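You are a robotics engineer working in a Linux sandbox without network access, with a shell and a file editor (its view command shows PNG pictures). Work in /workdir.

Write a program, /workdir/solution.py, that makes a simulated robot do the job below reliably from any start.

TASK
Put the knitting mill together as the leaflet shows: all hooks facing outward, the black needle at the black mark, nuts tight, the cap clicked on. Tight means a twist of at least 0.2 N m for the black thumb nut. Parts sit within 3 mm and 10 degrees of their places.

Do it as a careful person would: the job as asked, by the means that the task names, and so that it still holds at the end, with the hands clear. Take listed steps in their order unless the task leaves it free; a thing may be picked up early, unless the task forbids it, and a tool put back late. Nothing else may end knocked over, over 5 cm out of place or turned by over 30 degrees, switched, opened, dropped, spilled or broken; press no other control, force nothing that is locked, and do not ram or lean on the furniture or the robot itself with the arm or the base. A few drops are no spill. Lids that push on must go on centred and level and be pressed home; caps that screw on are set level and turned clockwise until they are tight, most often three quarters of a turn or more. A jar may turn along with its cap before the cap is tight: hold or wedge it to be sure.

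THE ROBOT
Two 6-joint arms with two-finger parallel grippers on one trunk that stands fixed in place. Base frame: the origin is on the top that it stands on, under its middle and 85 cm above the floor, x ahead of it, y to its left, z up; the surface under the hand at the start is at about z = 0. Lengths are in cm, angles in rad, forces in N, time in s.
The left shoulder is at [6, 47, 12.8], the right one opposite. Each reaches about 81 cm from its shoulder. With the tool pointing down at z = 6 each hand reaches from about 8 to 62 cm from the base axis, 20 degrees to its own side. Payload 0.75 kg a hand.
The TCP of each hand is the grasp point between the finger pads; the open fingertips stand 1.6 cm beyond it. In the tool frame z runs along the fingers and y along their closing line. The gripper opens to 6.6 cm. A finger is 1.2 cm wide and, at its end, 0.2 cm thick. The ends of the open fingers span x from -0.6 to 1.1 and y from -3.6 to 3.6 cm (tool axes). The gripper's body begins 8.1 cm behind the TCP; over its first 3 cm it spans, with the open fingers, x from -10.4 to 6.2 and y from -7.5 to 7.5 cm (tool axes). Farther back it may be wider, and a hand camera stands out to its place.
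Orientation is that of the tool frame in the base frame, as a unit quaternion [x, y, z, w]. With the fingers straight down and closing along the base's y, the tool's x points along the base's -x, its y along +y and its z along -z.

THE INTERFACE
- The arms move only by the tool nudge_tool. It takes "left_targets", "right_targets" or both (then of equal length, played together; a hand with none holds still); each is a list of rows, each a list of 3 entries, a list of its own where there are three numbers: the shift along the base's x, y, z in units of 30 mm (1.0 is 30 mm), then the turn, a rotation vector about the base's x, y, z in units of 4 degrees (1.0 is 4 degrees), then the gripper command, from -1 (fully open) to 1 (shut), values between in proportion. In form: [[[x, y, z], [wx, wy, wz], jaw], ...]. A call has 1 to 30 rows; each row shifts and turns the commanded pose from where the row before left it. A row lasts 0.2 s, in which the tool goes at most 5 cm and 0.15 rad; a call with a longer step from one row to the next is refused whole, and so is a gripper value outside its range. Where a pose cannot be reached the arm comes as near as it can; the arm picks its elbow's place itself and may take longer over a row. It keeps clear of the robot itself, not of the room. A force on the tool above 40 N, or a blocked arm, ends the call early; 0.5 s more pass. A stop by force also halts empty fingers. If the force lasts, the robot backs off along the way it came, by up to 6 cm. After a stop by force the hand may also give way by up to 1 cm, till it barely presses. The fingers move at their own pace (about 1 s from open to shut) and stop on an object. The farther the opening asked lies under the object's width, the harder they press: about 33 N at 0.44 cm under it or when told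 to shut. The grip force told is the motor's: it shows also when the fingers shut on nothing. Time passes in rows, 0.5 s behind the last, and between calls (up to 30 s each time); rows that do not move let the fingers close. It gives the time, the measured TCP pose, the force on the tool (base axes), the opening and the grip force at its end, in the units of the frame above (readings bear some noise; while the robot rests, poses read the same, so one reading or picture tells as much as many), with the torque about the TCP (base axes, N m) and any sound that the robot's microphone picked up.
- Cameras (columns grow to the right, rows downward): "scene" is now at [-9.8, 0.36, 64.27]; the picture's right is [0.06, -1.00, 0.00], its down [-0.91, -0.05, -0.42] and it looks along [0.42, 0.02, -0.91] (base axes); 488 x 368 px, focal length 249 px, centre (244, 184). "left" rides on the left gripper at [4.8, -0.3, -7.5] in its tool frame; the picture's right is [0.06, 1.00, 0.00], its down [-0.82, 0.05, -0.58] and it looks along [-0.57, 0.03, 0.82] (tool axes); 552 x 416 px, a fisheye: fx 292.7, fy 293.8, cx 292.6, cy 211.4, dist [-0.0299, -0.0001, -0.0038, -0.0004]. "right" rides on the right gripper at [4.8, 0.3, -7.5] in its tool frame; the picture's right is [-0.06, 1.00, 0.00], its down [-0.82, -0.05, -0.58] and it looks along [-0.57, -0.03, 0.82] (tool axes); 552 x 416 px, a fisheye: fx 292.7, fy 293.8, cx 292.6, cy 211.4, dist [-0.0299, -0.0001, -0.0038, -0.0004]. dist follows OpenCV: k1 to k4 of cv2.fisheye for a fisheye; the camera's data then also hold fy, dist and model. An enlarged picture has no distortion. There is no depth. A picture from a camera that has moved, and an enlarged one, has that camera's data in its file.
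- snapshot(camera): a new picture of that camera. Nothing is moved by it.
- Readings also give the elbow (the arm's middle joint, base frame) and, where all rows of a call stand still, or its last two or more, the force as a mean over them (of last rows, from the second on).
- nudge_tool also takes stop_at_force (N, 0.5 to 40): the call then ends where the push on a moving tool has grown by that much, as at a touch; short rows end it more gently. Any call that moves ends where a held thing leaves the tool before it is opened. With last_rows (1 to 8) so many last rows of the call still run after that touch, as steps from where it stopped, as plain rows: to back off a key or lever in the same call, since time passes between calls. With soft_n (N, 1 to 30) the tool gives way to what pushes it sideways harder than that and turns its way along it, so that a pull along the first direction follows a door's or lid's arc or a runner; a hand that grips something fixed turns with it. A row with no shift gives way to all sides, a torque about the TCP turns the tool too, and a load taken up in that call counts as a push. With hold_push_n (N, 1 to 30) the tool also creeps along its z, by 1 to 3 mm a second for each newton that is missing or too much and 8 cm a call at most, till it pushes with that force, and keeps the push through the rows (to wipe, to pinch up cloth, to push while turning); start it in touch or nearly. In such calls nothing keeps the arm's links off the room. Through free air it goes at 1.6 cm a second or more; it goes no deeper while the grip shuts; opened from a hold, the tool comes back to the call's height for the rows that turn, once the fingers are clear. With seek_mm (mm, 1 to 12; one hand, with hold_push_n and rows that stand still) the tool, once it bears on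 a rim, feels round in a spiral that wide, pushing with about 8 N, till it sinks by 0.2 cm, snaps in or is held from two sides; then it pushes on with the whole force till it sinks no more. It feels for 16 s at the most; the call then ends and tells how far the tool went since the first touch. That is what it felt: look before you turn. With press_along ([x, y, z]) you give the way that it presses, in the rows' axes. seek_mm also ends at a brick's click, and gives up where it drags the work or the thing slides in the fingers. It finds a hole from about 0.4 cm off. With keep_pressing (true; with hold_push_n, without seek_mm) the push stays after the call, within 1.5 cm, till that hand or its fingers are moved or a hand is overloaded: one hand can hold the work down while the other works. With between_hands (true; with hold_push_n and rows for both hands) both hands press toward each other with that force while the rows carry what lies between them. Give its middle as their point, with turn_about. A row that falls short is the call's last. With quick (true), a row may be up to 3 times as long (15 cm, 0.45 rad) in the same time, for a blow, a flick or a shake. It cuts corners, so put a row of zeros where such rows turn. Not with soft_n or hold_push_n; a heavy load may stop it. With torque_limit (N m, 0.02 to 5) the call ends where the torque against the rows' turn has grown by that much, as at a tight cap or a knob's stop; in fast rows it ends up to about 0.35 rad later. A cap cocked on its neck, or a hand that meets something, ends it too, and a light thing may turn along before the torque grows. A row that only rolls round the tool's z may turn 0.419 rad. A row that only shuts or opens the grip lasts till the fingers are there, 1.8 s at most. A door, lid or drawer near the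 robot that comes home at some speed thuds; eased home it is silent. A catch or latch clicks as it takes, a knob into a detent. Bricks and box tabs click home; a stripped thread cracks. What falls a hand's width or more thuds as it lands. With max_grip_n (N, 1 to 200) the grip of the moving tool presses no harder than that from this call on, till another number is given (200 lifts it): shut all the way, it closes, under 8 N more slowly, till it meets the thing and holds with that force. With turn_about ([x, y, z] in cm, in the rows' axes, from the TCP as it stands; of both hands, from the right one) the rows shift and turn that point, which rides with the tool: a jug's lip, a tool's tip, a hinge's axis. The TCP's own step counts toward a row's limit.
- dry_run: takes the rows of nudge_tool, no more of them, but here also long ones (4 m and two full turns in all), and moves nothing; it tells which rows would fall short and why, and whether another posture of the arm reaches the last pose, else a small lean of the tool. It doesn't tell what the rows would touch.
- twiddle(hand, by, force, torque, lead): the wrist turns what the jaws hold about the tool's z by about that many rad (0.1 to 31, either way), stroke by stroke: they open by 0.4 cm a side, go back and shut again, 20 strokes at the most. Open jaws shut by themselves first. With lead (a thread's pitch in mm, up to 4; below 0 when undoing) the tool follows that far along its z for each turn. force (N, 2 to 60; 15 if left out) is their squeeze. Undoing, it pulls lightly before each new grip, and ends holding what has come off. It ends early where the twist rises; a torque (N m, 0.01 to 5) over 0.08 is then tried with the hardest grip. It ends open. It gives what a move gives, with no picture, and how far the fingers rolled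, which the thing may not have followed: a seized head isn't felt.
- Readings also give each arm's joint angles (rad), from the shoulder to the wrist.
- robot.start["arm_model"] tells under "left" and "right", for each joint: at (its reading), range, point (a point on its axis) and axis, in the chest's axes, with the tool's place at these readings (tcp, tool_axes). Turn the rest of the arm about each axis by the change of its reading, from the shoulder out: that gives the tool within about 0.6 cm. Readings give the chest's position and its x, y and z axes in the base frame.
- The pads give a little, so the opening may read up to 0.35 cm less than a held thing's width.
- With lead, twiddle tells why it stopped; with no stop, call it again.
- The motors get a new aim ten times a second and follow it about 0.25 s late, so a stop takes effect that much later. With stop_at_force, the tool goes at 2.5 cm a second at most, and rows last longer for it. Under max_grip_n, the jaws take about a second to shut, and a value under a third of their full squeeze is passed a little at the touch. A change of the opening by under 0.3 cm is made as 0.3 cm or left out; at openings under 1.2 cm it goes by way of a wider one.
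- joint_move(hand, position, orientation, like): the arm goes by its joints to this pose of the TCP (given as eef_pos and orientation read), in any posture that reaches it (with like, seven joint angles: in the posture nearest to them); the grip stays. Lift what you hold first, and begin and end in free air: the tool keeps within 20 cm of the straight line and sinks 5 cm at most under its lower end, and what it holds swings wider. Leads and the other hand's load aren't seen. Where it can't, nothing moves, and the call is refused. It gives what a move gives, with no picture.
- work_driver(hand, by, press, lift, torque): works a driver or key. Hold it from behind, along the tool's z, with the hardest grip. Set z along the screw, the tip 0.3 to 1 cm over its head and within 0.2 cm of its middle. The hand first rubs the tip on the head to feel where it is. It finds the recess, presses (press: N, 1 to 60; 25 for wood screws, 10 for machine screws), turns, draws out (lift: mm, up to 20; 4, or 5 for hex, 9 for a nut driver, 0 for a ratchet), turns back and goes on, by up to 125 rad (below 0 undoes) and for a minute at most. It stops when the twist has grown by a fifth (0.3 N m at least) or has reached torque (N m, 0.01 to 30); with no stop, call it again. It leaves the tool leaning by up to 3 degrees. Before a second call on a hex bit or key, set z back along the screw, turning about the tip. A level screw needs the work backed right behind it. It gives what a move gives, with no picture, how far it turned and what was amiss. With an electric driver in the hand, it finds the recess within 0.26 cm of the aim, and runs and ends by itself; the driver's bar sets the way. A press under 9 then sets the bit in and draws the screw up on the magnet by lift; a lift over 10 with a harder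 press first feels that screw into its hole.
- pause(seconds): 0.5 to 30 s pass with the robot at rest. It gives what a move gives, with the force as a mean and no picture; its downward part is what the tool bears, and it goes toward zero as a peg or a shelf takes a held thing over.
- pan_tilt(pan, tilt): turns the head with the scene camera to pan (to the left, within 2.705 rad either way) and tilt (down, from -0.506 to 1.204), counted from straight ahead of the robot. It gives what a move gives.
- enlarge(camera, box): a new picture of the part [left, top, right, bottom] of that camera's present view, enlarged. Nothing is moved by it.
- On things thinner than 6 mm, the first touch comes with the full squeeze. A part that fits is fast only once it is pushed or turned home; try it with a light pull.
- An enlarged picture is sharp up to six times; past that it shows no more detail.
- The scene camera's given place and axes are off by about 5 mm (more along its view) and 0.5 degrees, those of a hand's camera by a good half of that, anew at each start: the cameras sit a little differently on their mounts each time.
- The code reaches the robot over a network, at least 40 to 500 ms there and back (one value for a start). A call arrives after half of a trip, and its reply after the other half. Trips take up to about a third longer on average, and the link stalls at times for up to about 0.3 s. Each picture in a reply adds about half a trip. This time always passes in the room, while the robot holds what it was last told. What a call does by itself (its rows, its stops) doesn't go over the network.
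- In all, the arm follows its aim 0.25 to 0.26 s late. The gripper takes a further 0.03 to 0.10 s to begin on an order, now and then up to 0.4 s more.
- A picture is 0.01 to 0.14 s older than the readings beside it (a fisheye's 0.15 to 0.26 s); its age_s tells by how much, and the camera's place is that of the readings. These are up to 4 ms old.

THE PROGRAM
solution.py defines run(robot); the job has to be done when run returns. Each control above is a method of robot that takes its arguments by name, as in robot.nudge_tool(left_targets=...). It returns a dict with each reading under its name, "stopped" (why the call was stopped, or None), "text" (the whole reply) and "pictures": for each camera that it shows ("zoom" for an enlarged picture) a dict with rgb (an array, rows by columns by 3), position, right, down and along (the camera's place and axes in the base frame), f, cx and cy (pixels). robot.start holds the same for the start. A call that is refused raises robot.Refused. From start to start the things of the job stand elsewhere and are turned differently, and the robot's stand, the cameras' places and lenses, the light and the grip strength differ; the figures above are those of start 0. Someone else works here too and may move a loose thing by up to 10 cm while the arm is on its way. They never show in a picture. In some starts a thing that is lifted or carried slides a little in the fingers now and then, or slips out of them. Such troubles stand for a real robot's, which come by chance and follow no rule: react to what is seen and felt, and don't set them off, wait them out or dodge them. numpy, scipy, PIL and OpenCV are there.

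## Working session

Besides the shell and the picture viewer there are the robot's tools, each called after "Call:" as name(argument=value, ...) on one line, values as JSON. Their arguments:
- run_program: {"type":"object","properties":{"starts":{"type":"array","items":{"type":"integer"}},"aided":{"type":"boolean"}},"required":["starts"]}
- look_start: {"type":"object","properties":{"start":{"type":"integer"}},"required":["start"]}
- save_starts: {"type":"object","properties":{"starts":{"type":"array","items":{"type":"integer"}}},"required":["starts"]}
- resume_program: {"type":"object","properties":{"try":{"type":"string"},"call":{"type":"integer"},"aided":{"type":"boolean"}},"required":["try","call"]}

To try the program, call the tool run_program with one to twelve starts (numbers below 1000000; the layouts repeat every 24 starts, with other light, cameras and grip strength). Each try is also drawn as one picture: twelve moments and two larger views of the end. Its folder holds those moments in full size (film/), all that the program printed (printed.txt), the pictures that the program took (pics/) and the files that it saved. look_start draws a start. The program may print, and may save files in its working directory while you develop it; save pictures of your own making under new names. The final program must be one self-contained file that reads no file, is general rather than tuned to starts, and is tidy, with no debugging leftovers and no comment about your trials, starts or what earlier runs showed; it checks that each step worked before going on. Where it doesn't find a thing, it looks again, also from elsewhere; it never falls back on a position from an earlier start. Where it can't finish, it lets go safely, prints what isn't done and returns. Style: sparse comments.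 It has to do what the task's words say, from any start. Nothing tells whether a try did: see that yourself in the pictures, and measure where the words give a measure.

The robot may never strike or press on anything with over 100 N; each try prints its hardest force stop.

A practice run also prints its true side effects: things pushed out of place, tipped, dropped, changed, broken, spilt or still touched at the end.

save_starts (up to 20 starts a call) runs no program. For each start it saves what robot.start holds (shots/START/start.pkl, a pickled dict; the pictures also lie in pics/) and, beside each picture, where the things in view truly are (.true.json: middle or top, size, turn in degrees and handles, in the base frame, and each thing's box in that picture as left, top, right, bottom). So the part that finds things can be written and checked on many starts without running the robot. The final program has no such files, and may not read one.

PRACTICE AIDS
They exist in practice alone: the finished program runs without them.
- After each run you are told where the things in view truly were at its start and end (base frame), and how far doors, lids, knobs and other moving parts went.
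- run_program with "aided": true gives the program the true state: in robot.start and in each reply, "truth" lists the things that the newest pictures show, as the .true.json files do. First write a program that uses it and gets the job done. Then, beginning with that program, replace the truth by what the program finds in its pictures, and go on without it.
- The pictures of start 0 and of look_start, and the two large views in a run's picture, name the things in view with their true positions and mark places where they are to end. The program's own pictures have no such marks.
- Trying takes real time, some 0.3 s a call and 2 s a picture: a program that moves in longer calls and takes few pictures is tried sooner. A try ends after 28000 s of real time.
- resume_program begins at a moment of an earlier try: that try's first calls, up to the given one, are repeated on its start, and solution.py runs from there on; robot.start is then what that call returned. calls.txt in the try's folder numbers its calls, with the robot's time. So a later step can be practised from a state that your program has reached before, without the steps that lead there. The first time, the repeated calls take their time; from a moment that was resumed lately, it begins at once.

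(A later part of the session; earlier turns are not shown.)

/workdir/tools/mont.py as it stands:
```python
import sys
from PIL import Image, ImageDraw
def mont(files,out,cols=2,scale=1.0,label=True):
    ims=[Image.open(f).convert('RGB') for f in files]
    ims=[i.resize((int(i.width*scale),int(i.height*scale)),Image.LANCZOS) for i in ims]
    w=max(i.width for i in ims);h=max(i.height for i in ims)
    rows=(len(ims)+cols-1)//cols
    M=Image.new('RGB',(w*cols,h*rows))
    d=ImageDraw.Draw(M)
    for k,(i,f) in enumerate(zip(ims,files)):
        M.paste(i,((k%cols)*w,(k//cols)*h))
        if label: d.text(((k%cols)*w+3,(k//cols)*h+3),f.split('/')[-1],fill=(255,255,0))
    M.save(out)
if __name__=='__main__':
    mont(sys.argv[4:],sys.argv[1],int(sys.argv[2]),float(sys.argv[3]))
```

```bash
cd /workdir; cut -c1-90 runs/006_start0/printed.txt | awk 'NR%2==1'; python3 - <<'EOF'
import pickle
L=pickle.load(open('runs/006_start0/log.pkl','rb'))
seen=set()
for n,k,r in L:
    for l in r['text'].split('\n'):
        if not any(l.startswith(a) for a in ('t:','left_','right_','chest','head','left joints','right joints','taken')): print(n,r.get('t'),l)
EOF
python3 tools/mont.py tmp/m.png 3 1.1 $(ls runs/006_start0/pics/*_zoom.png)
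```

```text
 t 11.2 [21.61 -0.11 23.84] err [0.801 2.913 0.302] [-1.212  0.141 -0.312] F [-4.2, 14.8, 
 t 16.6 [23.    2.43 18.93] err [ 0.81   2.939 -0.151] [-0.773  1.817  0.181] F [-5.2, 13.
 t 20.8 [24.21  3.35 16.26] err [ 0.934  2.709 -1.232] [1.291 3.197 0.389] F [8.5, -22.1, 
 t 25.7 [25.92  3.58 14.3 ] err [ 0.873  2.859 -1.261] [3.274 3.255 0.572] F [9.5, -21.4, 
 t 29.9 [23.58  5.12 20.66] err [ 0.965  2.896 -1.424] [ 3.356  2.548 -0.166] F [6.0, -18.
 t 33.0 [25.97  1.2  22.33] err [-2.515  3.047  0.851] [  0.849  -3.369 -46.254] F [-3.8, 
 t 38.3 [23.93  3.91 16.16] err [-2.542  3.218  0.94 ] [  9.463   2.865 -45.315] F [2.3, -
 t 42.8 [24.41  5.89 14.99] err [-2.028  4.652 -1.491] [ -1.646   1.573 -45.247] F [10.7, 
 t 46.9 [22.63  3.42 21.59] err [-2.011  4.775  0.062] [  2.039  10.484 -43.993] F [-10.0,
 t 51.4 [21.43  5.4  14.32] err [-1.894  4.643 -1.339] [  2.008  10.141 -44.521] F [7.1, -
 t 55.6 [24.24  5.55 16.95] err [-2.035  4.531 -1.335] [-10.007   0.574 -44.001] F [9.4, -
 t 59.9 [24.32  7.62 20.81] err [-1.953  4.422 -1.023] [ -8.174  -3.804 -44.329] F [7.6, -
 t 64.9 [22.99  1.25 21.94] err [-2.068  4.803  0.021] [ -3.115  13.015 -42.738] F [-10.2,
 t 70.0 [20.24  6.7  21.34] err [-1.931  4.433 -1.231] [ 10.287   6.021 -43.971] F [7.4, -
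 t 75.3 [ 9.97 20.65 17.86] err [-2.03  4.65 -0.14] [ 10.354   7.53  -43.768] F [3.5, -12.
 t 81.9 [ 9.88 27.16 16.23] err [-2.12  5.16  0.23] [  7.234  -8.398 -43.486] F [0.9, 7.9,
 t 88.4 [21.64 28.93 18.24] err [-2.36  4.93  0.24] [  9.294   6.941 -44.119] F [-6.4, 7.0
 t 97.9 [23.32 -0.76 19.45] err [-0.138 -0.196  0.008] [-0.927 -0.789 -0.087] F [-6.1, -19
 t 102.4 [23.62  0.12 21.67] err [-2.737 -2.555  1.219] [ 6.789 -4.751 -1.458] F [-3.6, -8
 t 107.1 [22.15 -1.71 19.67] err [-2.689 -2.815  1.18 ] [ 8.369 -0.132 -0.889] F [-5.8, -1
 t 112.0 [24.76 -1.34 23.1 ] err [-2.807 -2.496  1.135] [ 5.951  5.119 -3.206] F [-7.3, -1
 t 116.4 [24.09 -5.09 21.06] err [-2.589 -2.382 -0.396] [ 0.879  9.226 -2.161] F [0.6, 1.8
 t 121.7 [25.05 -2.8  23.75] err [-2.72  -2.504  1.145] [ 6.663  4.174 -3.078] F [-10.7, -
 t 127.0 [21.83 -1.69 21.94] err [-2.839 -2.661  1.084] [ 6.857 -4.747 -0.703] F [-8.2, -2
 t 131.7 [20.8  -3.54 24.17] err [-2.773 -2.681  1.209] [ 0.535 -8.755 -1.62 ] F [-6.5, -1
 t 135.4 [21.11 -2.89 22.41] err [-2.552 -3.252 -0.46 ] [-3.439 -7.04   3.295] F [6.7, 21.
 t 139.7 [20.65  0.59 23.17] err [-2.529 -3.685  0.903] [-4.914 -6.501  2.62 ] F [-5.1, -2
 t 143.9 [18.73 -2.88 21.39] err [-2.421 -3.314 -0.407] [-9.395 -3.382  1.347] F [4.2, 18.
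 t 147.8 [22.11 -5.45 15.29] err [-2.595 -3.571 -0.213] [-9.445 -3.18   1.501] F [5.4, 16.
 t 152.9 [24.72 -3.42 15.63] err [-2.654 -3.47  -0.61 ] [-5.82  -5.335  4.092] F [8.8, 21.
 t 157.8 [23.63 -2.97 16.96] err [-2.541 -3.523 -0.445] [ 1.115 -6.311  1.452] F [8.0, 19.
 t 163.6 [  9.48 -33.5   19.54] err [-2.52 -3.5   1.54] [ 3.213 -6.999  2.639] F [-1.6, 7.
 t 170.2 [ 19.22 -27.97  19.33] err [-2.78 -3.97  1.33] [6.572 4.138 2.434] F [-6.6, -5.8,
enlarge None 6.03 times; it has an f, cx and cy of its own
enlarge None 6.03 times; it has an f, cx and cy of its own
enlarge None 6.03 times; it has an f, cx and cy of its own
enlarge None 6.03 times; it has an f, cx and cy of its own
enlarge None 6.03 times; it has an f, cx and cy of its own
enlarge None 6.03 times; it has an f, cx and cy of its own
enlarge None 6.03 times; it has an f, cx and cy of its own
nudge_tool 11.2 left hand out of reach, approached as far as the arm can: row 6 (row 6: joint 5 at its end (1 is at the shoulder); short by 0.6 cm and 0.0 rad)
nudge_tool 27.2 left hand out of reach, approached as far as the arm can: row 2 (row 2: joint 5 at its end (1 is at the shoulder); short by 0.5 cm and 0.017 rad)
nudge_tool 31.6 left hand out of reach, approached as far as the arm can: row 3 (row 3: joint 5 at its end (1 is at the shoulder); short by 1.1 cm and 0.052 rad)
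nudge_tool 33.0 left hand out of reach, approached as far as the arm can: row 2 (row 2: joint 5 at its end (1 is at the shoulder); short by 0.5 cm and 0.122 rad)
nudge_tool 39.8 left hand out of reach, approached as far as the arm can: row 2 (row 2: joint 5 at its end (1 is at the shoulder); short by 1.7 cm and 0.07 rad)
nudge_tool 102.4 right hand out of reach, approached as far as the arm can: row 3 (row 3: joint 5 at its end (1 is at the shoulder); short by 1.8 cm and 0.07 rad)
nudge_tool 133.5 right hand out of reach, approached as far as the arm can: row 4 (row 4: joint 5 at its end (1 is at the shoulder); short by 1.1 cm and 0.087 rad)
```

View /workdir/tmp/m.png

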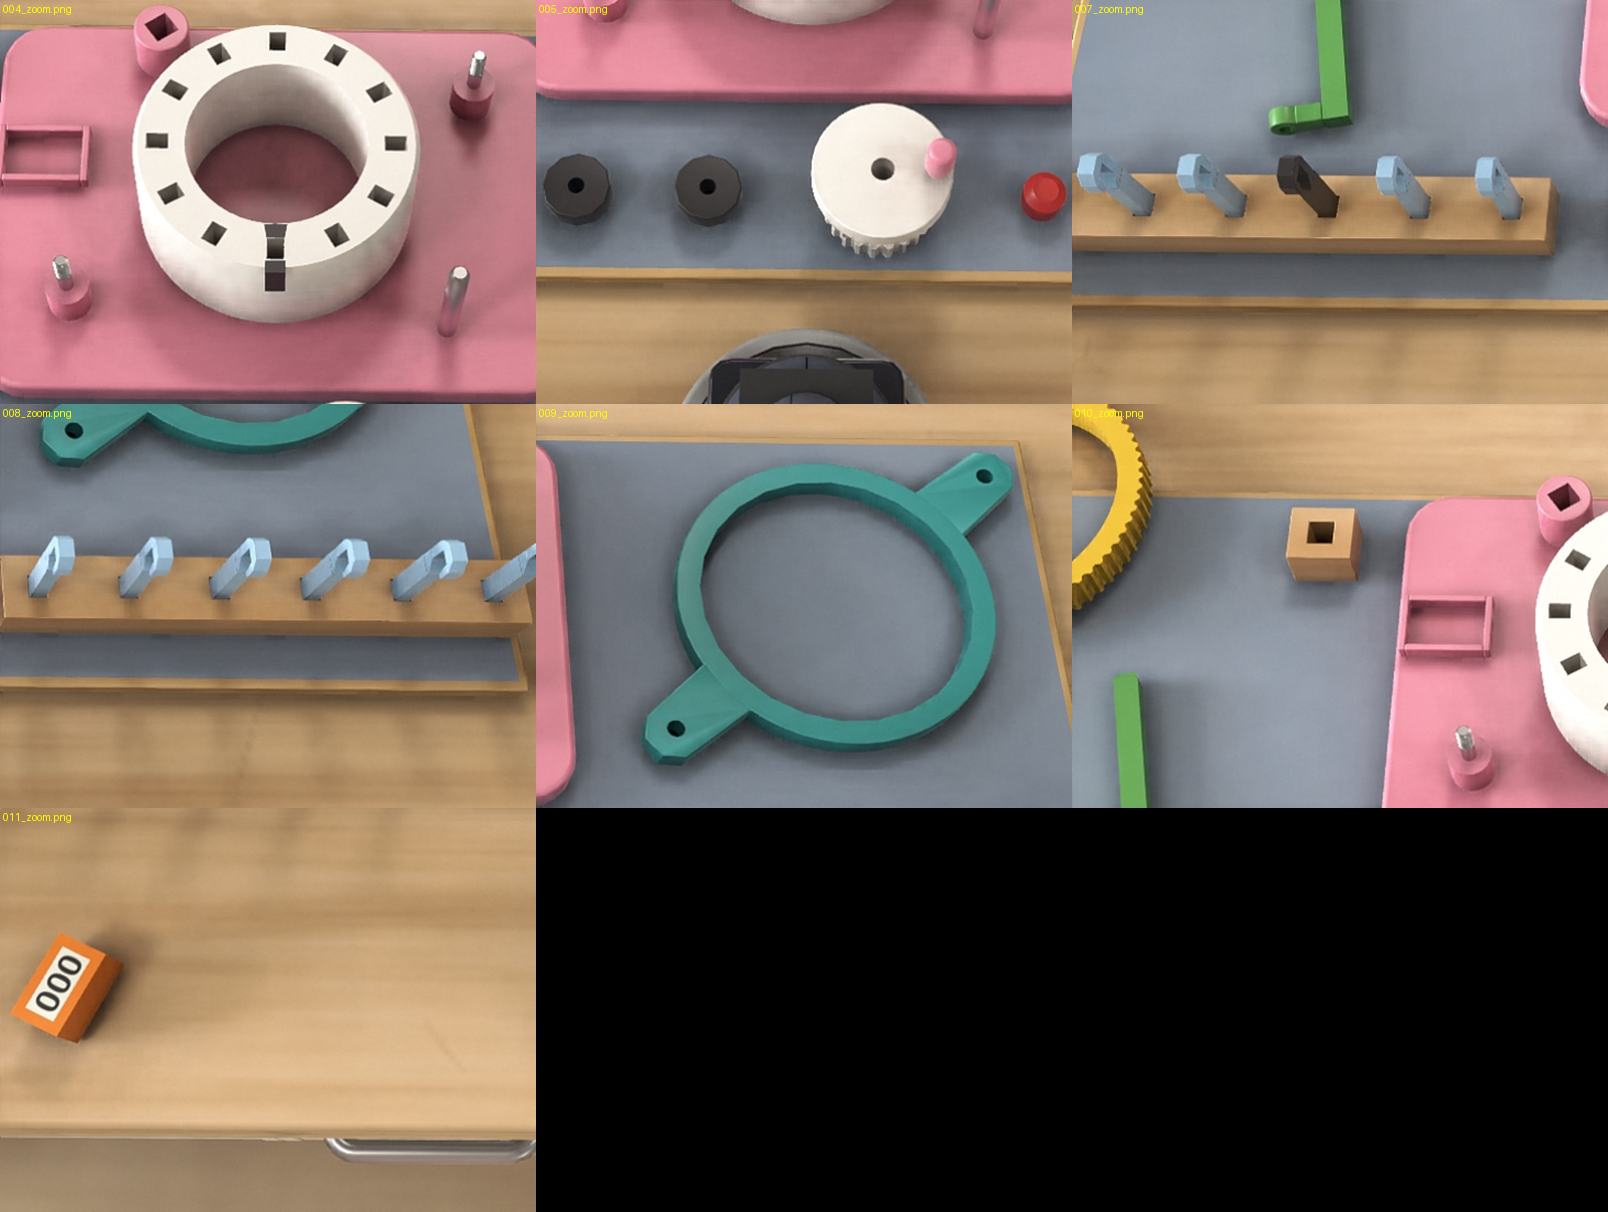

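```bash
cd /workdir; cat > tools/kin.py <<'EOF'
import pickle, numpy as np
from scipy.spatial.transform import Rotation as Rot
from scipy.optimize import least_squares
np.set_printoptions(precision=4, suppress=True, linewidth=200)
L=pickle.load(open('runs/006_start0/log.pkl','rb'))
st=L[0][2]
def fk(m,q,chest):
    R=np.eye(3);t=np.zeros(3)
    for a,p,q0,qq in zip(m['axis'],m['point'],m['at'],q):
        a=np.array(a);p=np.array(p)
        if not a.any(): continue
        r=Rot.from_rotvec(a/np.linalg.norm(a)*(qq-q0)).as_matrix()
        t=t+R@(p-r@p);R=R@r
    return R@np.array(m['tcp'])+t+chest,R@np.array(m['tool_axes']).T,R,t
for h in ('left','right'):
    m=st['arm_model'][h]
    print(h,fk(m,np.zeros(7),np.zeros(3))[:2])
    for i in range(7):
        q=np.array(m['at']);q[:i]=0
        _,_,R,t=fk(m,q,0)
        print(i,R@np.array(m['point'][i])+t,R@np.array(m['axis'][i]))
    E=[]
    for n,k,r in L:
        if h+'_eef_pos' in r:
            p,R,_,_=fk(m,r[h+'_joint angles'],np.array(r['chest position']))
            E.append(np.r_[p-r[h+'_eef_pos'],np.degrees((Rot.from_matrix(R)*Rot.from_quat(r[h+'_orientation']).inv()).as_rotvec())])
    E=np.array(E);print(E.mean(0),E.std(0),abs(E).max(0))
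# camera in tool
for h in ('left','right'):
    last=None;A=[]
    for n,k,r in L:
        if h+'_eef_pos' in r: last=r
        if n=='snapshot' and k['camera']==h:
            c=r['pictures'][h];R=Rot.from_quat(last[h+'_orientation']).as_matrix()
            A.append(np.r_[R.T@(c['position']-last[h+'_eef_pos']),R.T@c['right'],R.T@c['along']])
    print(np.mean(A,0),np.std(A,0))
print(r.keys()); print([r.keys() for n,k,r in L if n=='snapshot'][0])
print([ (r['left_joint angles'][3],r['left_elbow']) for n,k,r in L if n=='nudge_tool'][:6])
for n,k,r in L:
    if 'out of reach' in r['text']: print(len(list(k.values())[0]),r['stopped'],r['t'])
EOF
python3 tools/kin.py; for s in 1 2 3; do python3 -c "
import pickle
d=pickle.load(open('shots/$s/start.pkl','rb'))
print(d['chest position'],d['left_eef_pos'],d['right_eef_pos'],d['head pan, tilt'])
for c,p in d['pictures'].items(): print(c,{a:b for a,b in p.items() if a in('position','f','fy','cx','cy','dist')},p['rgb'].shape)
"; done
```

```text
left (array([11.9483, 46.9967, 79.9674]), array([[ 1.    ,  0.0009, -0.0008],
       [-0.0009,  1.    , -0.0001],
       [ 0.0008,  0.0001,  1.    ]]))
0 [ 6.  47.  -4.8] [ 0.  0. -1.]
1 [ 6. 47.  0.] [-0.  1.  0.]
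2 [ 6. 47.  0.] [0. 0. 0.]
3 [11.9549 47.0049 29.9986] [-0.  1.  0.]
4 [11.9503 47.0011 49.9912] [-0. -0. -1.]
5 [11.952  46.994  59.9966] [0. 1. 0.]
6 [11.9548 47.0026 70.4671] [ 0.      0.0001 -1.    ]
[-0.0169  0.0039  0.0291 -0.0005 -0.0258 -0.015 ] [0.0228 0.0173 0.0241 0.0675 0.0656 0.0545] [0.0713 0.0626 0.1093 0.2257 0.1598 0.149 ]
right (array([ 11.9587, -47.0001,  79.9732]), array([[ 1.    , -0.0007, -0.0007],
       [ 0.0007,  1.    , -0.0001],
       [ 0.0007,  0.0001,  1.    ]]))
0 [  6.  -47.   -4.8] [0. 0. 1.]
1 [  6. -47.  -0.] [-0.  1.  0.]
2 [  6. -47.  -0.] [0. 0. 0.]
3 [ 11.96   -47.0016  30.0078] [-0.  1. -0.]
4 [ 11.9678 -47.0013  50.0031] [0. 0. 1.]
5 [ 11.967  -47.0012  60.0024] [-0.0001  1.      0.0001]
6 [ 11.9683 -47.0006  70.4729] [ 0.0001 -0.0001  1.    ]
[-0.0061  0.0059  0.0189 -0.004  -0.0072 -0.0116] [0.0234 0.0221 0.0232 0.05   0.0575 0.0589] [0.0567 0.0494 0.078  0.1688 0.1592 0.1346]
[ 4.7794 -0.2445 -7.5446  0.0576  0.9983 -0.0003 -0.5739  0.0334  0.8182] [0.0653 0.0502 0.0255 0.0009 0.0001 0.0012 0.0008 0.001  0.0006]
[ 4.7612  0.2856 -7.5276 -0.0621  0.9981 -0.0001 -0.5739 -0.0357  0.8182] [0.0172 0.0242 0.0154 0.0009 0.0001 0.001  0.0006 0.001  0.0004]
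dict_keys(['stopped', 'text', 't', 'left_eef_pos', 'left_orientation', 'left_wrist_force', 'left_torque', 'left_grip_width', 'left_grasp_force', 'left_joint angles', 'left_elbow', 'right_eef_pos', 'right_orientation', 'right_wrist_force', 'right_torque', 'right_grip_width', 'right_grasp_force', 'right_joint angles', 'right_elbow', "right joints allow a turn about the tool's z of", 'chest position', 'chest axes', 'head pan, tilt', 'pictures'])
dict_keys(['stopped', 'text', 'taken', 'pictures'])
[(1.309, [7.0, 46.3, 43.41]), (1.309, [7.0, 46.3, 43.41]), (1.241, [11.19, 38.0, 41.63]), (0.302, [13.41, 22.59, 29.81]), (1.159, [15.7, 30.01, 36.3]), (0.995, [12.69, 28.69, 36.4])]
9 None 11.2
4 None 27.2
5 None 31.6
10 None 33.0
4 None 39.8
6 None 102.4
6 None 133.5
[-0.0, 0.0, 12.8] [28.9, 30.34, 34.45] [39.77, -47.0, 32.56] [0.134, 1.201]
scene {'position': array([-10.33,   0.76,  63.89]), 'f': 225.9, 'cx': 244.0, 'cy': 184.0} (368, 488, 3)
right {'position': array([ 35.05, -46.72,  40.1 ]), 'f': 292.7, 'cx': 292.6, 'cy': 211.4, 'fy': 293.8, 'dist': array([-0.0299, -0.0001, -0.0038, -0.0004])} (416, 552, 3)
left {'position': array([24.23, 30.1 , 42.02]), 'f': 292.7, 'cx': 292.6, 'cy': 211.4, 'fy': 293.8, 'dist': array([-0.0299, -0.0001, -0.0038, -0.0004])} (416, 552, 3)
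[-0.02, -0.02, 12.79] [31.87, 36.01, 31.55] [39.79, -46.79, 32.49] [-0.127, 1.147]
scene {'position': array([-9.93, -0.78, 64.2 ]), 'f': 224.6, 'cx': 244.0, 'cy': 184.0} (368, 488, 3)
right {'position': array([ 35.07, -46.59,  40.1 ]), 'f': 292.7, 'cx': 292.6, 'cy': 211.4, 'fy': 293.8, 'dist': array([-0.0299, -0.0001, -0.0038, -0.0004])} (416, 552, 3)
left {'position': array([27.1 , 35.74, 39.1 ]), 'f': 292.7, 'cx': 292.6, 'cy': 211.4, 'fy': 293.8, 'dist': array([-0.0299, -0.0001, -0.0038, -0.0004])} (416, 552, 3)
[-0.01, -0.01, 12.79] [36.47, 45.5, 25.81] [39.78, -46.81, 32.58] [-0.002, 1.115]
scene {'position': array([-9.64e+00, -1.00e-02,  6.44e+01]), 'f': 207.1, 'cx': 244.0, 'cy': 184.0} (368, 488, 3)
right {'position': array([ 35.04, -46.57,  40.09]), 'f': 292.7, 'cx': 292.6, 'cy': 211.4, 'fy': 293.8, 'dist': array([-0.0299, -0.0001, -0.0038, -0.0004])} (416, 552, 3)
left {'position': array([31.67, 45.21, 33.38]), 'f': 292.7, 'cx': 292.6, 'cy': 211.4, 'fy': 293.8, 'dist': array([-0.0299, -0.0001, -0.0038, -0.0004])} (416, 552, 3)
```

```bash
cd /workdir; cat > tools/common.py <<'EOF'
import pickle, numpy as np, cv2
from scipy.spatial.transform import Rotation as Rot
from scipy.optimize import least_squares
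from scipy import ndimage as ndi
np.set_printoptions(precision=3, suppress=True, linewidth=200)
def rv(w): return Rot.from_rotvec(w).as_matrix()
def lg(R): return Rot.from_matrix(R).as_rotvec()
class Cam:
    def __init__(s,p):
        s.img=p['rgb'];s.p=np.array(p['position'],float)
        u,_,v=np.linalg.svd(np.array([p['right'],p['down'],p['along']],float).T);s.R=u@v
        s.f=np.array([p['f'],p.get('fy',p['f'])]);s.c=np.array([p['cx'],p['cy']]);s.k=p.get('dist') if p.get('model')=='fisheye' else None
    def pix(s,Q):
        if s.k is None: return Q[...,:2]/Q[...,2:]*s.f+s.c
        r=np.linalg.norm(Q[...,:2],axis=-1,keepdims=True)+1e-9;t=np.arctan2(r,Q[...,2:]);t2=t*t;k=s.k
        return Q[...,:2]/r*t*(1+t2*(k[0]+t2*(k[1]+t2*(k[2]+t2*k[3]))))*s.f+s.c
    def proj(s,P,p=None,R=None):
        return s.pix((P-(s.p if p is None else p))@(s.R if R is None else R))
    def rays(s,uv):
        m=(np.asarray(uv,float)-s.c)/s.f
        if s.k is None: d=np.concatenate([m,np.ones_like(m[...,:1])],-1)
        else:
            r=np.linalg.norm(m,axis=-1,keepdims=True)+1e-9;t=r.copy();k=s.k
            for _ in range(8):
                t2=t*t;t=r/(1+t2*(k[0]+t2*(k[1]+t2*(k[2]+t2*k[3]))))
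            d=np.concatenate([m/r*np.sin(t),np.cos(t)],-1)
        d=d@s.R.T
        return d/np.linalg.norm(d,axis=-1,keepdims=True)
    def plane(s,uv,z):
        d=s.rays(uv);return s.p+d*((z-s.p[2])/d[...,2:])
def views(path):
    L=pickle.load(open(path,'rb'));out=[];last=None
    for n,k,r in L:
        if 'left_eef_pos' in r: last=r
        if n in('snapshot','enlarge'):
            pic=list(r['pictures'].values())[0]
            c=Cam(pic);c.name=k['camera'];c.r=last;c.zoom=n=='enlarge';out.append(c)
    return L,out
EOF
cat > tools/g1.py <<'EOF'
import sys;sys.path.insert(0,'tools')
from common import *
L,V=views('runs/006_start0/log.pkl')
def slots(c):
    im=c.img.astype(np.float32);g=im.min(2)
    white=(g>170)&(im.max(2)-g<45)
    n,lab,st,_=cv2.connectedComponentsWithStats(white.astype(np.uint8))
    out=[]
    for i in np.argsort(-st[1:,4])[:3]+1:
        m=lab==i;h=ndi.binary_fill_holes(m)&~m
        n2,l2,s2,c2=cv2.connectedComponentsWithStats(h.astype(np.uint8))
        o=[c2[j] for j in range(1,n2) if 25<s2[j,4]<900 and g[l2==j].mean()<130]
        if len(o)>len(out): out=o
    return np.array(out)
uv=slots(V[0]);print(len(uv))
for z in (6,6.5,7,7.5):
    P=V[0].plane(uv,z)
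    A=np.c_[2*P[:,:2],np.ones(len(P))];s=np.linalg.lstsq(A,(P[:,:2]**2).sum(1),rcond=None)[0]
    print(z,s[:2],np.sqrt(s[2]+s[:2]@s[:2]),np.sort(np.degrees(np.arctan2(P[:,1]-s[1],P[:,0]-s[0]))))
a=np.radians(np.arange(12)*30);S=np.c_[24+4.7*np.cos(a),4.7*np.sin(a),np.full(12,7.)]
D=[]
for i,c in enumerate(V):
    if c.zoom: continue
    uv=slots(c)
    if len(uv)<6: print(i,'few',len(uv));continue
    P=c.plane(uv,7)
    A=np.c_[2*P[:,:2],np.ones(len(P))];s=np.linalg.lstsq(A,(P[:,:2]**2).sum(1),rcond=None)[0]
    k=np.round(np.degrees(np.arctan2(P[:,1]-s[1],P[:,0]-s[0]))/30).astype(int)%12
    f=lambda x:(c.proj(S[k],c.p+x[:3],rv(x[3:])@c.R)-uv).ravel()
    o=least_squares(f,np.zeros(6),loss='soft_l1')
    print(i,c.name,len(uv),'%.2f'%np.sqrt((o.fun**2).mean()),o.x[:3],np.degrees(o.x[3:]),c.r[c.name+'_joint angles'])
    D.append((i,k,uv))
pickle.dump(D,open('tmp/slots.pkl','wb'))
EOF
python3 tools/g1.py
```

```text
11
6 [24.246  0.685] 4.8555889795948755 [-150.302 -120.564  -90.68   -60.694  -30.504   -0.218   29.571   59.341   89.191  119.425  149.747]
6.5 [23.953  0.679] 4.813859957769586 [-150.302 -120.564  -90.68   -60.694  -30.504   -0.218   29.571   59.341   89.191  119.425  149.747]
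7 [23.659  0.673] 4.7721309359441415 [-150.302 -120.564  -90.68   -60.694  -30.504   -0.218   29.571   59.341   89.191  119.425  149.747]
7.5 [23.366  0.667] 4.730401914118801 [-150.302 -120.564  -90.68   -60.694  -30.504   -0.218   29.571   59.341   89.191  119.425  149.747]
7 left 12 1.99 [-0.524 -0.921 -0.762] [ 0.998 -3.299  2.637] [1.276, 0.787, 0.0, 0.302, -0.073, 2.173, 1.234]
8 left 9 0.08 [-0.641 -0.744 -0.571] [ 1.423 -3.534  0.481] [1.052, 0.497, 0.0, 1.159, 0.157, 1.532, 1.14]
9 left 11 0.10 [-0.564 -0.544 -0.484] [-0.097 -4.267  1.132] [1.222, 0.494, 0.0, 0.995, -0.035, 1.738, 0.476]
10 left 10 0.12 [-0.758 -0.703 -0.55 ] [ 1.26  -4.087  1.22 ] [1.038, 0.616, 0.0, 0.841, 0.18, 1.892, 0.291]
11 left 10 0.08 [-0.563 -0.531 -0.271] [-0.15  -4.332  0.821] [1.194, 0.56, 0.0, 0.984, -0.045, 1.784, -0.072]
12 left 11 0.81 [-0.587 -0.844 -0.358] [ 1.273 -3.17   2.058] [1.052, 0.768, 0.0, 0.414, 0.12, 2.196, -0.284]
13 left 11 0.15 [-0.427 -0.598  0.068] [-0.417 -3.813  0.624] [1.171, 0.527, 0.0, 1.1, -0.075, 1.637, -1.049]
14 left 11 0.11 [-0.894 -0.343 -0.086] [-0.663 -4.105  1.977] [1.204, 0.846, 0.0, 0.37, -0.147, 2.182, -0.96]
15 left 9 0.13 [-0.099 -0.711  0.18 ] [-0.72  -2.896  0.689] [1.258, 0.314, 0.0, 1.232, -0.197, 1.58, -1.461]
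16 left 11 0.13 [-0.848 -0.224  0.019] [-0.957 -3.586  2.368] [1.26, 0.836, 0.0, 0.278, -0.281, 2.178, -1.618]
17 left 11 0.08 [-0.799 -0.059 -0.067] [-1.295 -3.459  2.422] [1.243, 0.848, 0.0, 0.262, -0.258, 2.197, -1.518]
18 left 11 0.14 [-0.18  -0.6    0.249] [-1.328 -2.882  1.213] [1.428, 0.627, 0.0, 0.707, -0.443, 2.009, -1.347]
19 left 13 2.25 [-0.591 -0.546 -0.138] [-0.36  -4.228  0.719] [1.22, 0.653, 0.0, 0.85, -0.112, 1.958, -0.36]
20 left 11 0.10 [-0.855 -0.513 -0.217] [-0.439 -4.41   1.354] [1.265, 0.841, 0.0, 0.492, -0.192, 2.182, -0.367]
21 left 8 0.13 [-0.554 -0.611 -0.562] [ 1.263 -3.907  0.35 ] [1.033, 0.48, 0.0, 1.187, 0.269, 1.693, 0.314]
22 left 9 0.06 [-0.488 -0.632 -0.452] [ 0.595 -4.131  0.255] [1.147, 0.438, 0.0, 1.274, 0.099, 1.592, 0.408]
23 left 8 0.12 [-0.61  -0.787 -0.657] [ 1.043 -3.943  1.602] [1.154, 0.616, 0.0, 0.721, 0.138, 2.044, 0.845]
24 left 9 0.07 [-0.706 -0.806 -0.696] [ 2.078 -3.724  0.681] [1.019, 0.572, 0.0, 0.998, 0.332, 1.82, 0.904]
25 few 5
26 few 5
27 left 9 0.10 [-0.71  -0.859 -0.682] [ 2.142 -3.072  0.04 ] [0.984, 0.293, 0.0, 1.424, 0.405, 1.408, 1.745]
28 left 10 0.09 [-0.325 -0.829 -0.484] [ 0.989 -3.106  0.609] [1.182, 0.304, 0.0, 1.332, 0.115, 1.48, 1.859]
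29 left 11 0.12 [-0.375 -0.786 -0.705] [ 1.696 -2.31   0.296] [0.977, 0.124, 0.0, 1.532, 0.363, 1.321, 2.014]
30 left 10 0.12 [-0.338 -1.011 -0.583] [ 1.8   -2.946  1.183] [1.147, 0.506, 0.0, 0.969, 0.185, 1.717, 2.206]
31 left 10 0.10 [-0.685 -0.712 -0.72 ] [ 1.018 -3.478  2.056] [1.134, 0.782, 0.0, 0.412, 0.239, 2.171, 1.365]
32 left 6 0.09 [-0.835 -0.875 -0.911] [ 1.478 -4.798  1.036] [1.182, 0.433, 0.0, 1.028, 0.164, 1.794, 1.44]
33 left 10 0.15 [-0.467 -0.55  -0.552] [-0.153 -4.363  1.054] [1.23, 0.386, 0.0, 1.1, 0.0, 1.855, 0.375]
34 left 8 0.09 [-0.724 -0.632 -0.573] [ 0.572 -4.678  0.876] [1.152, 0.562, 0.0, 0.953, 0.08, 1.941, 0.422]
35 few 2
36 few 0
37 few 0
38 few 0
39 few 0
40 right 12 0.94 [ 0.417  0.098 -0.245] [-1.409  0.828 -0.01 ] [1.03, 0.424, 0.0, 1.157, 0.272, 1.532, 1.087]
41 right 11 0.08 [ 0.221 -0.146 -0.399] [-0.735 -0.282 -0.515] [1.25, 0.483, 0.0, 0.997, -0.093, 1.648, 1.276]
42 right 11 0.10 [ 0.362  0.016 -0.298] [-0.972  0.182 -0.496] [1.255, 0.463, 0.0, 0.967, -0.028, 1.766, 0.49]
43 right 11 0.10 [ 0.27  -0.139 -0.334] [-0.878  0.253 -0.544] [1.213, 0.859, 0.0, 0.246, 0.0, 2.192, 0.415]
44 right 12 0.92 [ 0.233  0.128 -0.156] [-1.167  0.489 -0.143] [1.114, 0.201, 0.0, 1.454, 0.178, 1.34, -0.23]
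45 right 11 0.09 [ 0.294  0.035 -0.227] [-0.956  0.262 -0.473] [1.253, 0.456, 0.0, 1.033, -0.059, 1.672, -0.017]
46 right 11 0.94 [ 0.553  0.215 -0.193] [-1.722  1.497 -0.194] [1.187, 0.541, 0.0, 0.923, 0.037, 1.798, -0.97]
47 right 11 0.11 [ 0.219  0.003 -0.348] [-1.274  0.578 -0.288] [1.129, 0.778, 0.0, 0.358, 0.155, 2.162, -0.742]
48 right 11 0.08 [ 0.242  0.1   -0.256] [-1.415  0.248 -0.507] [1.307, 0.408, 0.0, 1.103, -0.075, 1.628, -1.145]
49 right 10 0.08 [ 0.153  0.074 -0.335] [-1.246  0.555 -0.155] [1.087, 0.382, 0.0, 1.112, 0.175, 1.703, -1.377]
50 right 12 0.92 [ 0.333  0.15  -0.119] [-1.317  0.612 -0.344] [1.25, 0.271, 0.0, 1.316, -0.014, 1.426, -0.351]
51 right 11 0.08 [ 0.011  0.031 -0.366] [-1.084  0.168 -0.489] [1.14, 0.648, 0.0, 0.571, 0.068, 2.068, -0.674]
52 right 11 0.13 [ 0.401  0.151 -0.23 ] [-0.999  0.154 -0.59 ] [1.323, 0.215, 0.0, 1.384, -0.119, 1.429, 0.588]
53 right 11 0.16 [ 0.319  0.048 -0.281] [-0.964  0.148 -0.529] [1.26, 0.586, 0.0, 0.742, -0.065, 1.948, 0.463]
54 right 9 0.08 [ 0.367 -0.055 -0.402] [-0.643 -0.311 -0.463] [1.335, 0.234, 0.0, 1.419, -0.145, 1.401, 1.407]
55 right 11 0.13 [ 0.25  -0.026 -0.491] [-0.92  -0.34  -0.531] [1.258, 0.37, 0.0, 1.014, -0.037, 1.758, 1.361]
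56 right 11 0.11 [ 0.278  0.004 -0.56 ] [-1.483 -0.257 -0.789] [1.328, 0.801, 0.0, 0.253, -0.182, 2.208, 1.595]
57 right 11 0.11 [ 0.482  0.121 -0.37 ] [-1.47   0.165 -0.623] [1.269, 0.422, 0.0, 0.995, -0.068, 1.761, 1.829]
58 right 8 0.06 [ 0.442  0.017 -0.276] [-1.2    0.042 -0.704] [1.307, 0.377, 0.0, 1.302, -0.187, 1.517, 2.203]
59 right 11 0.13 [ 0.222 -0.172 -0.54 ] [-1.074 -0.465 -0.74 ] [1.356, 0.635, 0.0, 0.623, -0.227, 1.951, 2.243]
60 right 8 0.11 [ 0.312 -0.146 -0.3  ] [-1.243 -0.219 -0.616] [1.333, 0.532, 0.0, 1.089, -0.166, 1.658, 2.805]
61 right 7 0.11 [ 0.396 -0.087 -0.367] [-1.184 -0.148 -0.695] [1.388, 0.382, 0.0, 1.108, -0.227, 1.695, 2.85]
62 right 8 1.25 [ 0.932 -0.84  -0.214] [ 0.866  1.994 -0.534] [1.255, 0.372, 0.0, 1.189, -0.084, 1.585, 3.014]
63 right 7 1.15 [ 1.261 -1.574 -0.173] [ 4.176  3.69  -0.006] [1.203, 0.23, 0.0, 1.527, -0.003, 1.26, 2.787]
64 right 11 0.08 [ 0.308 -0.193 -0.481] [-1.004 -0.034 -0.463] [1.223, 0.574, 0.0, 0.665, -0.023, 1.95, 2.016]
65 right 7 0.09 [ 0.226 -0.026 -0.315] [-1.459 -0.161 -0.443] [1.183, 0.565, 0.0, 0.995, -0.042, 1.766, 2.112]
66 right 6 0.10 [ 0.282  0.262 -0.271] [-2.018 -0.245 -0.397] [1.192, 0.501, 0.0, 1.124, 0.035, 1.67, 1.204]
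67 right 10 0.08 [ 0.276  0.024 -0.304] [-1.135  0.069 -0.251] [1.122, 0.419, 0.0, 1.189, 0.164, 1.55, 1.145]
68 few 2
69 few 0
70 few 1
71 few 1
72 few 3
```

```bash
cd /workdir; cat > tools/g2.py <<'EOF'
import sys;sys.path.insert(0,'tools')
from common import *
L,V=views('runs/006_start0/log.pkl')
D=pickle.load(open('tmp/slots.pkl','rb'))
st=L[0][2]
def chain(h,q):
    sg=-1 if h=='left' else 1
    ax=np.array([[0,0,sg],[0,1,0],[0,1,0],[0,0,sg],[0,1,0],[0,0,sg]],float)
    y=-47*sg
    pt=np.array([[6,y,12.8],[6,y,12.8],[11.955,y,42.8],[11.955,y,62.8],[11.955,y,72.8],[11.955,y,83.27]])
    R=np.eye(3);t=np.zeros(3);A=[];P=[];Rs=[]
    for a,p,qq in zip(ax,pt,q):
        A.append(R@a);P.append(R@p+t)
        r=rv(a*qq);t=t+R@(p-r@p);R=R@r;Rs.append((R,t))
    tcp=R@np.array([11.955,y,92.77])+t
    # gravity torques
    ms=[(1,[7,y,33],0.8),(2,[11.955,y,53],0.35),(3,[11.955,y,68],0.4),(4,[11.955,y,77],0.15),(5,[12.9,y,83],0.7)]
    tau=np.zeros(6)
    for k,c,m in ms:
        c=Rs[k][0]@np.array(c)+Rs[k][1]
        for j in range(k+1): tau[j]+=A[j]@np.cross((c-P[j])/100,[0,0,-9.81*m])
    return tcp,R,np.array(A),np.array(P),tau
a=np.radians(np.arange(12)*30)
hist={}
for h in ('left','right'):
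    prev=None;d=np.zeros(6)
    for n,k,r in L:
        if h+'_joint angles' in r:
            q=np.delete(r[h+'_joint angles'],2)
            if prev is not None: d=np.clip(d+(q-prev)/0.005,-1,1)
            prev=q;hist[h,r['t']]=d.copy()
items=[]
for i,k,uv in D:
    c=V[i];h=c.name;q=np.delete(c.r[h+'_joint angles'],2)
    S=np.c_[24+4.7*np.cos(a),4.7*np.sin(a),np.full(12,7.)]
    f=lambda x:(c.proj(S[k],c.p+x[:3],rv(x[3:])@c.R)-uv).ravel()
    o=least_squares(f,np.zeros(6),loss='soft_l1')
    if np.sqrt((o.fun**2).mean())>0.3: continue
    items.append((h,c,k,uv,q,chain(h,q),hist[h,c.r['t']]))
def model(x,it,use):
    h,c,k,uv,q,(tcp,R,A,P,tau),d=it
    y=x[4:].reshape(2,-1)[0 if h=='left' else 1]
    dq=y[:6]+use[0]*y[12:18]*tau+use[1]*y[18:24]*d+use[2]*y[24:30]*np.tanh(tau/0.05)
    t2,R2,*_=chain(h,q+np.radians(dq))
    dR=R2@R.T
    p=t2+dR@(c.p-tcp)+R2@y[6:9];Rc=dR@rv(R@np.radians(y[9:12]))@c.R
    S=np.c_[x[0]+x[3]*np.cos(a),x[1]+x[3]*np.sin(a),np.full(12,x[2])]
    return (c.proj(S[k],p,Rc)-uv)
sig=np.r_[np.full(6,3.),np.full(3,.3),np.full(3,.4),np.full(6,1.),np.full(6,1.),np.full(6,1.)]
for use in ((0,0,0),(1,0,0),(0,1,0),(1,1,0),(1,0,1),(1,1,1)):
    f=lambda x:np.concatenate([model(x,it,use).ravel()/0.5 for it in items]+[(x[4:].reshape(2,-1)/sig).ravel()])
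    o=least_squares(f,np.r_[24,0,7,4.7,np.zeros(60)])
    e={h:np.sqrt(np.mean([ (model(o.x,it,use)**2).mean() for it in items if it[0]==h])) for h in('left','right')}
    print(use,e,o.x[:4]);print(o.x[4:].reshape(2,5,6))
print(np.array([it[5][4] for it in items]).std(0),np.array([it[5][4] for it in items]).mean(0))
EOF
time python3 tools/g2.py
```

```text
(0, 0, 0) {'left': np.float64(0.3889250820849262), 'right': np.float64(0.29415190237619493)} [23.927  0.186  7.136  4.807]
[[[ 1.816  0.224 -0.774 -3.668 -0.315  2.486]
  [ 0.289  0.152 -0.048  0.067 -0.493  0.017]
  [-0.    -0.    -0.    -0.    -0.    -0.   ]
  [-0.     0.     0.    -0.    -0.     0.   ]
  [ 0.     0.    -0.     0.    -0.    -0.   ]]

 [[-0.053  0.288 -0.631 -0.271  1.015  0.274]
  [ 0.066  0.03  -0.117 -0.059 -0.262  0.062]
  [ 0.     0.     0.     0.     0.     0.   ]
  [ 0.     0.     0.     0.     0.     0.   ]
  [ 0.     0.     0.     0.     0.     0.   ]]]
(1, 0, 0) {'left': np.float64(0.3334959377779372), 'right': np.float64(0.2667096916377201)} [24.105  0.166  7.205  4.802]
[[[ 1.631  0.747 -0.703 -3.7   -0.334  2.329]
  [ 0.297  0.127 -0.174 -0.013 -0.587 -0.007]
  [-0.    -0.042 -0.065 -0.548 -0.092 -0.076]
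  [ 0.    -0.     0.     0.     0.    -0.   ]
  [ 0.    -0.    -0.     0.     0.    -0.   ]]

 [[-0.224  1.285 -1.868 -0.331  1.203  0.094]
  [ 0.013 -0.012 -0.359 -0.17  -0.198  0.095]
  [-0.    -0.071  0.224 -0.842 -0.542  0.553]
  [ 0.     0.     0.     0.     0.     0.   ]
  [ 0.     0.     0.     0.     0.     0.   ]]]
(0, 1, 0) {'left': np.float64(0.36173631760349295), 'right': np.float64(0.27506964912813286)} [23.979  0.213  7.061  4.809]
[[[ 1.733  0.359 -0.796 -3.648 -0.306  2.457]
  [ 0.293  0.143 -0.087  0.026 -0.487  0.04 ]
  [ 0.     0.    -0.    -0.     0.     0.   ]
  [-0.007  0.035  0.031 -0.006  0.009 -0.05 ]
  [ 0.    -0.    -0.    -0.    -0.    -0.   ]]

 [[-0.087  0.411 -0.651 -0.291  0.942  0.277]
  [ 0.031  0.07  -0.166  0.045 -0.161  0.044]
  [-0.     0.    -0.    -0.    -0.     0.   ]
  [-0.022 -0.029  0.    -0.015  0.01   0.026]
  [ 0.     0.     0.     0.     0.     0.   ]]]
(1, 1, 0) {'left': np.float64(0.3147521869545266), 'right': np.float64(0.25210001819808264)} [24.134  0.169  7.16   4.8  ]
[[[ 1.586  0.896 -0.816 -3.68  -0.321  2.334]
  [ 0.292  0.119 -0.198 -0.05  -0.563  0.022]
  [-0.    -0.047 -0.05  -0.535 -0.107 -0.062]
  [-0.01   0.032  0.028 -0.008  0.005 -0.028]
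  [-0.    -0.     0.    -0.    -0.    -0.   ]]

 [[-0.248  1.318 -1.441 -0.342  1.102  0.103]
  [ 0.007  0.026 -0.364 -0.075 -0.181  0.075]
  [ 0.    -0.075  0.134 -0.756 -0.493  0.568]
  [-0.02  -0.004 -0.005 -0.019 -0.     0.024]
  [ 0.     0.     0.     0.     0.     0.   ]]]
(1, 0, 1) {'left': np.float64(0.3235055588559845), 'right': np.float64(0.26326910211712334)} [24.119  0.158  7.171  4.797]
[[[ 1.615  0.736 -0.811 -3.689 -0.326  2.328]
  [ 0.297  0.12  -0.116 -0.035 -0.587 -0.004]
  [ 0.    -0.048 -0.025 -0.615  0.142 -0.004]
  [-0.     0.     0.    -0.    -0.     0.   ]
  [-0.     0.082 -0.09   0.041 -0.028 -0.088]]

 [[-0.24   1.207 -1.544 -0.339  1.191  0.102]
  [ 0.005 -0.011 -0.377 -0.171 -0.187  0.085]
  [ 0.    -0.069  0.184 -0.812 -0.424  0.027]
  [ 0.     0.     0.     0.     0.    -0.   ]
  [-0.     0.134 -0.172 -0.012 -0.009  0.55 ]]]
(1, 1, 1) {'left': np.float64(0.3010895545408378), 'right': np.float64(0.24543577939796413)} [24.148  0.155  7.101  4.792]
[[[ 1.579  0.927 -1.055 -3.671 -0.335  2.334]
  [ 0.288  0.115 -0.116 -0.058 -0.557  0.018]
  [-0.    -0.058  0.033 -0.592  0.231 -0.005]
  [-0.012  0.042  0.03  -0.004  0.013 -0.038]
  [ 0.     0.103 -0.117  0.052 -0.046 -0.113]]

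 [[-0.272  1.269 -1.198 -0.343  1.107  0.103]
  [-0.001  0.018 -0.366 -0.096 -0.178  0.063]
  [ 0.    -0.071  0.1   -0.782 -0.339  0.031]
  [-0.021 -0.002 -0.005 -0.025 -0.001  0.043]
  [-0.     0.141 -0.132 -0.008 -0.012  0.626]]]
[0.    0.697 0.189 0.147 0.1   0.006] [ 0.     7.612  3.65  -0.02  -0.095 -0.   ]
real	0m49.355s
user	0m51.657s
sys	0m0.094s
```

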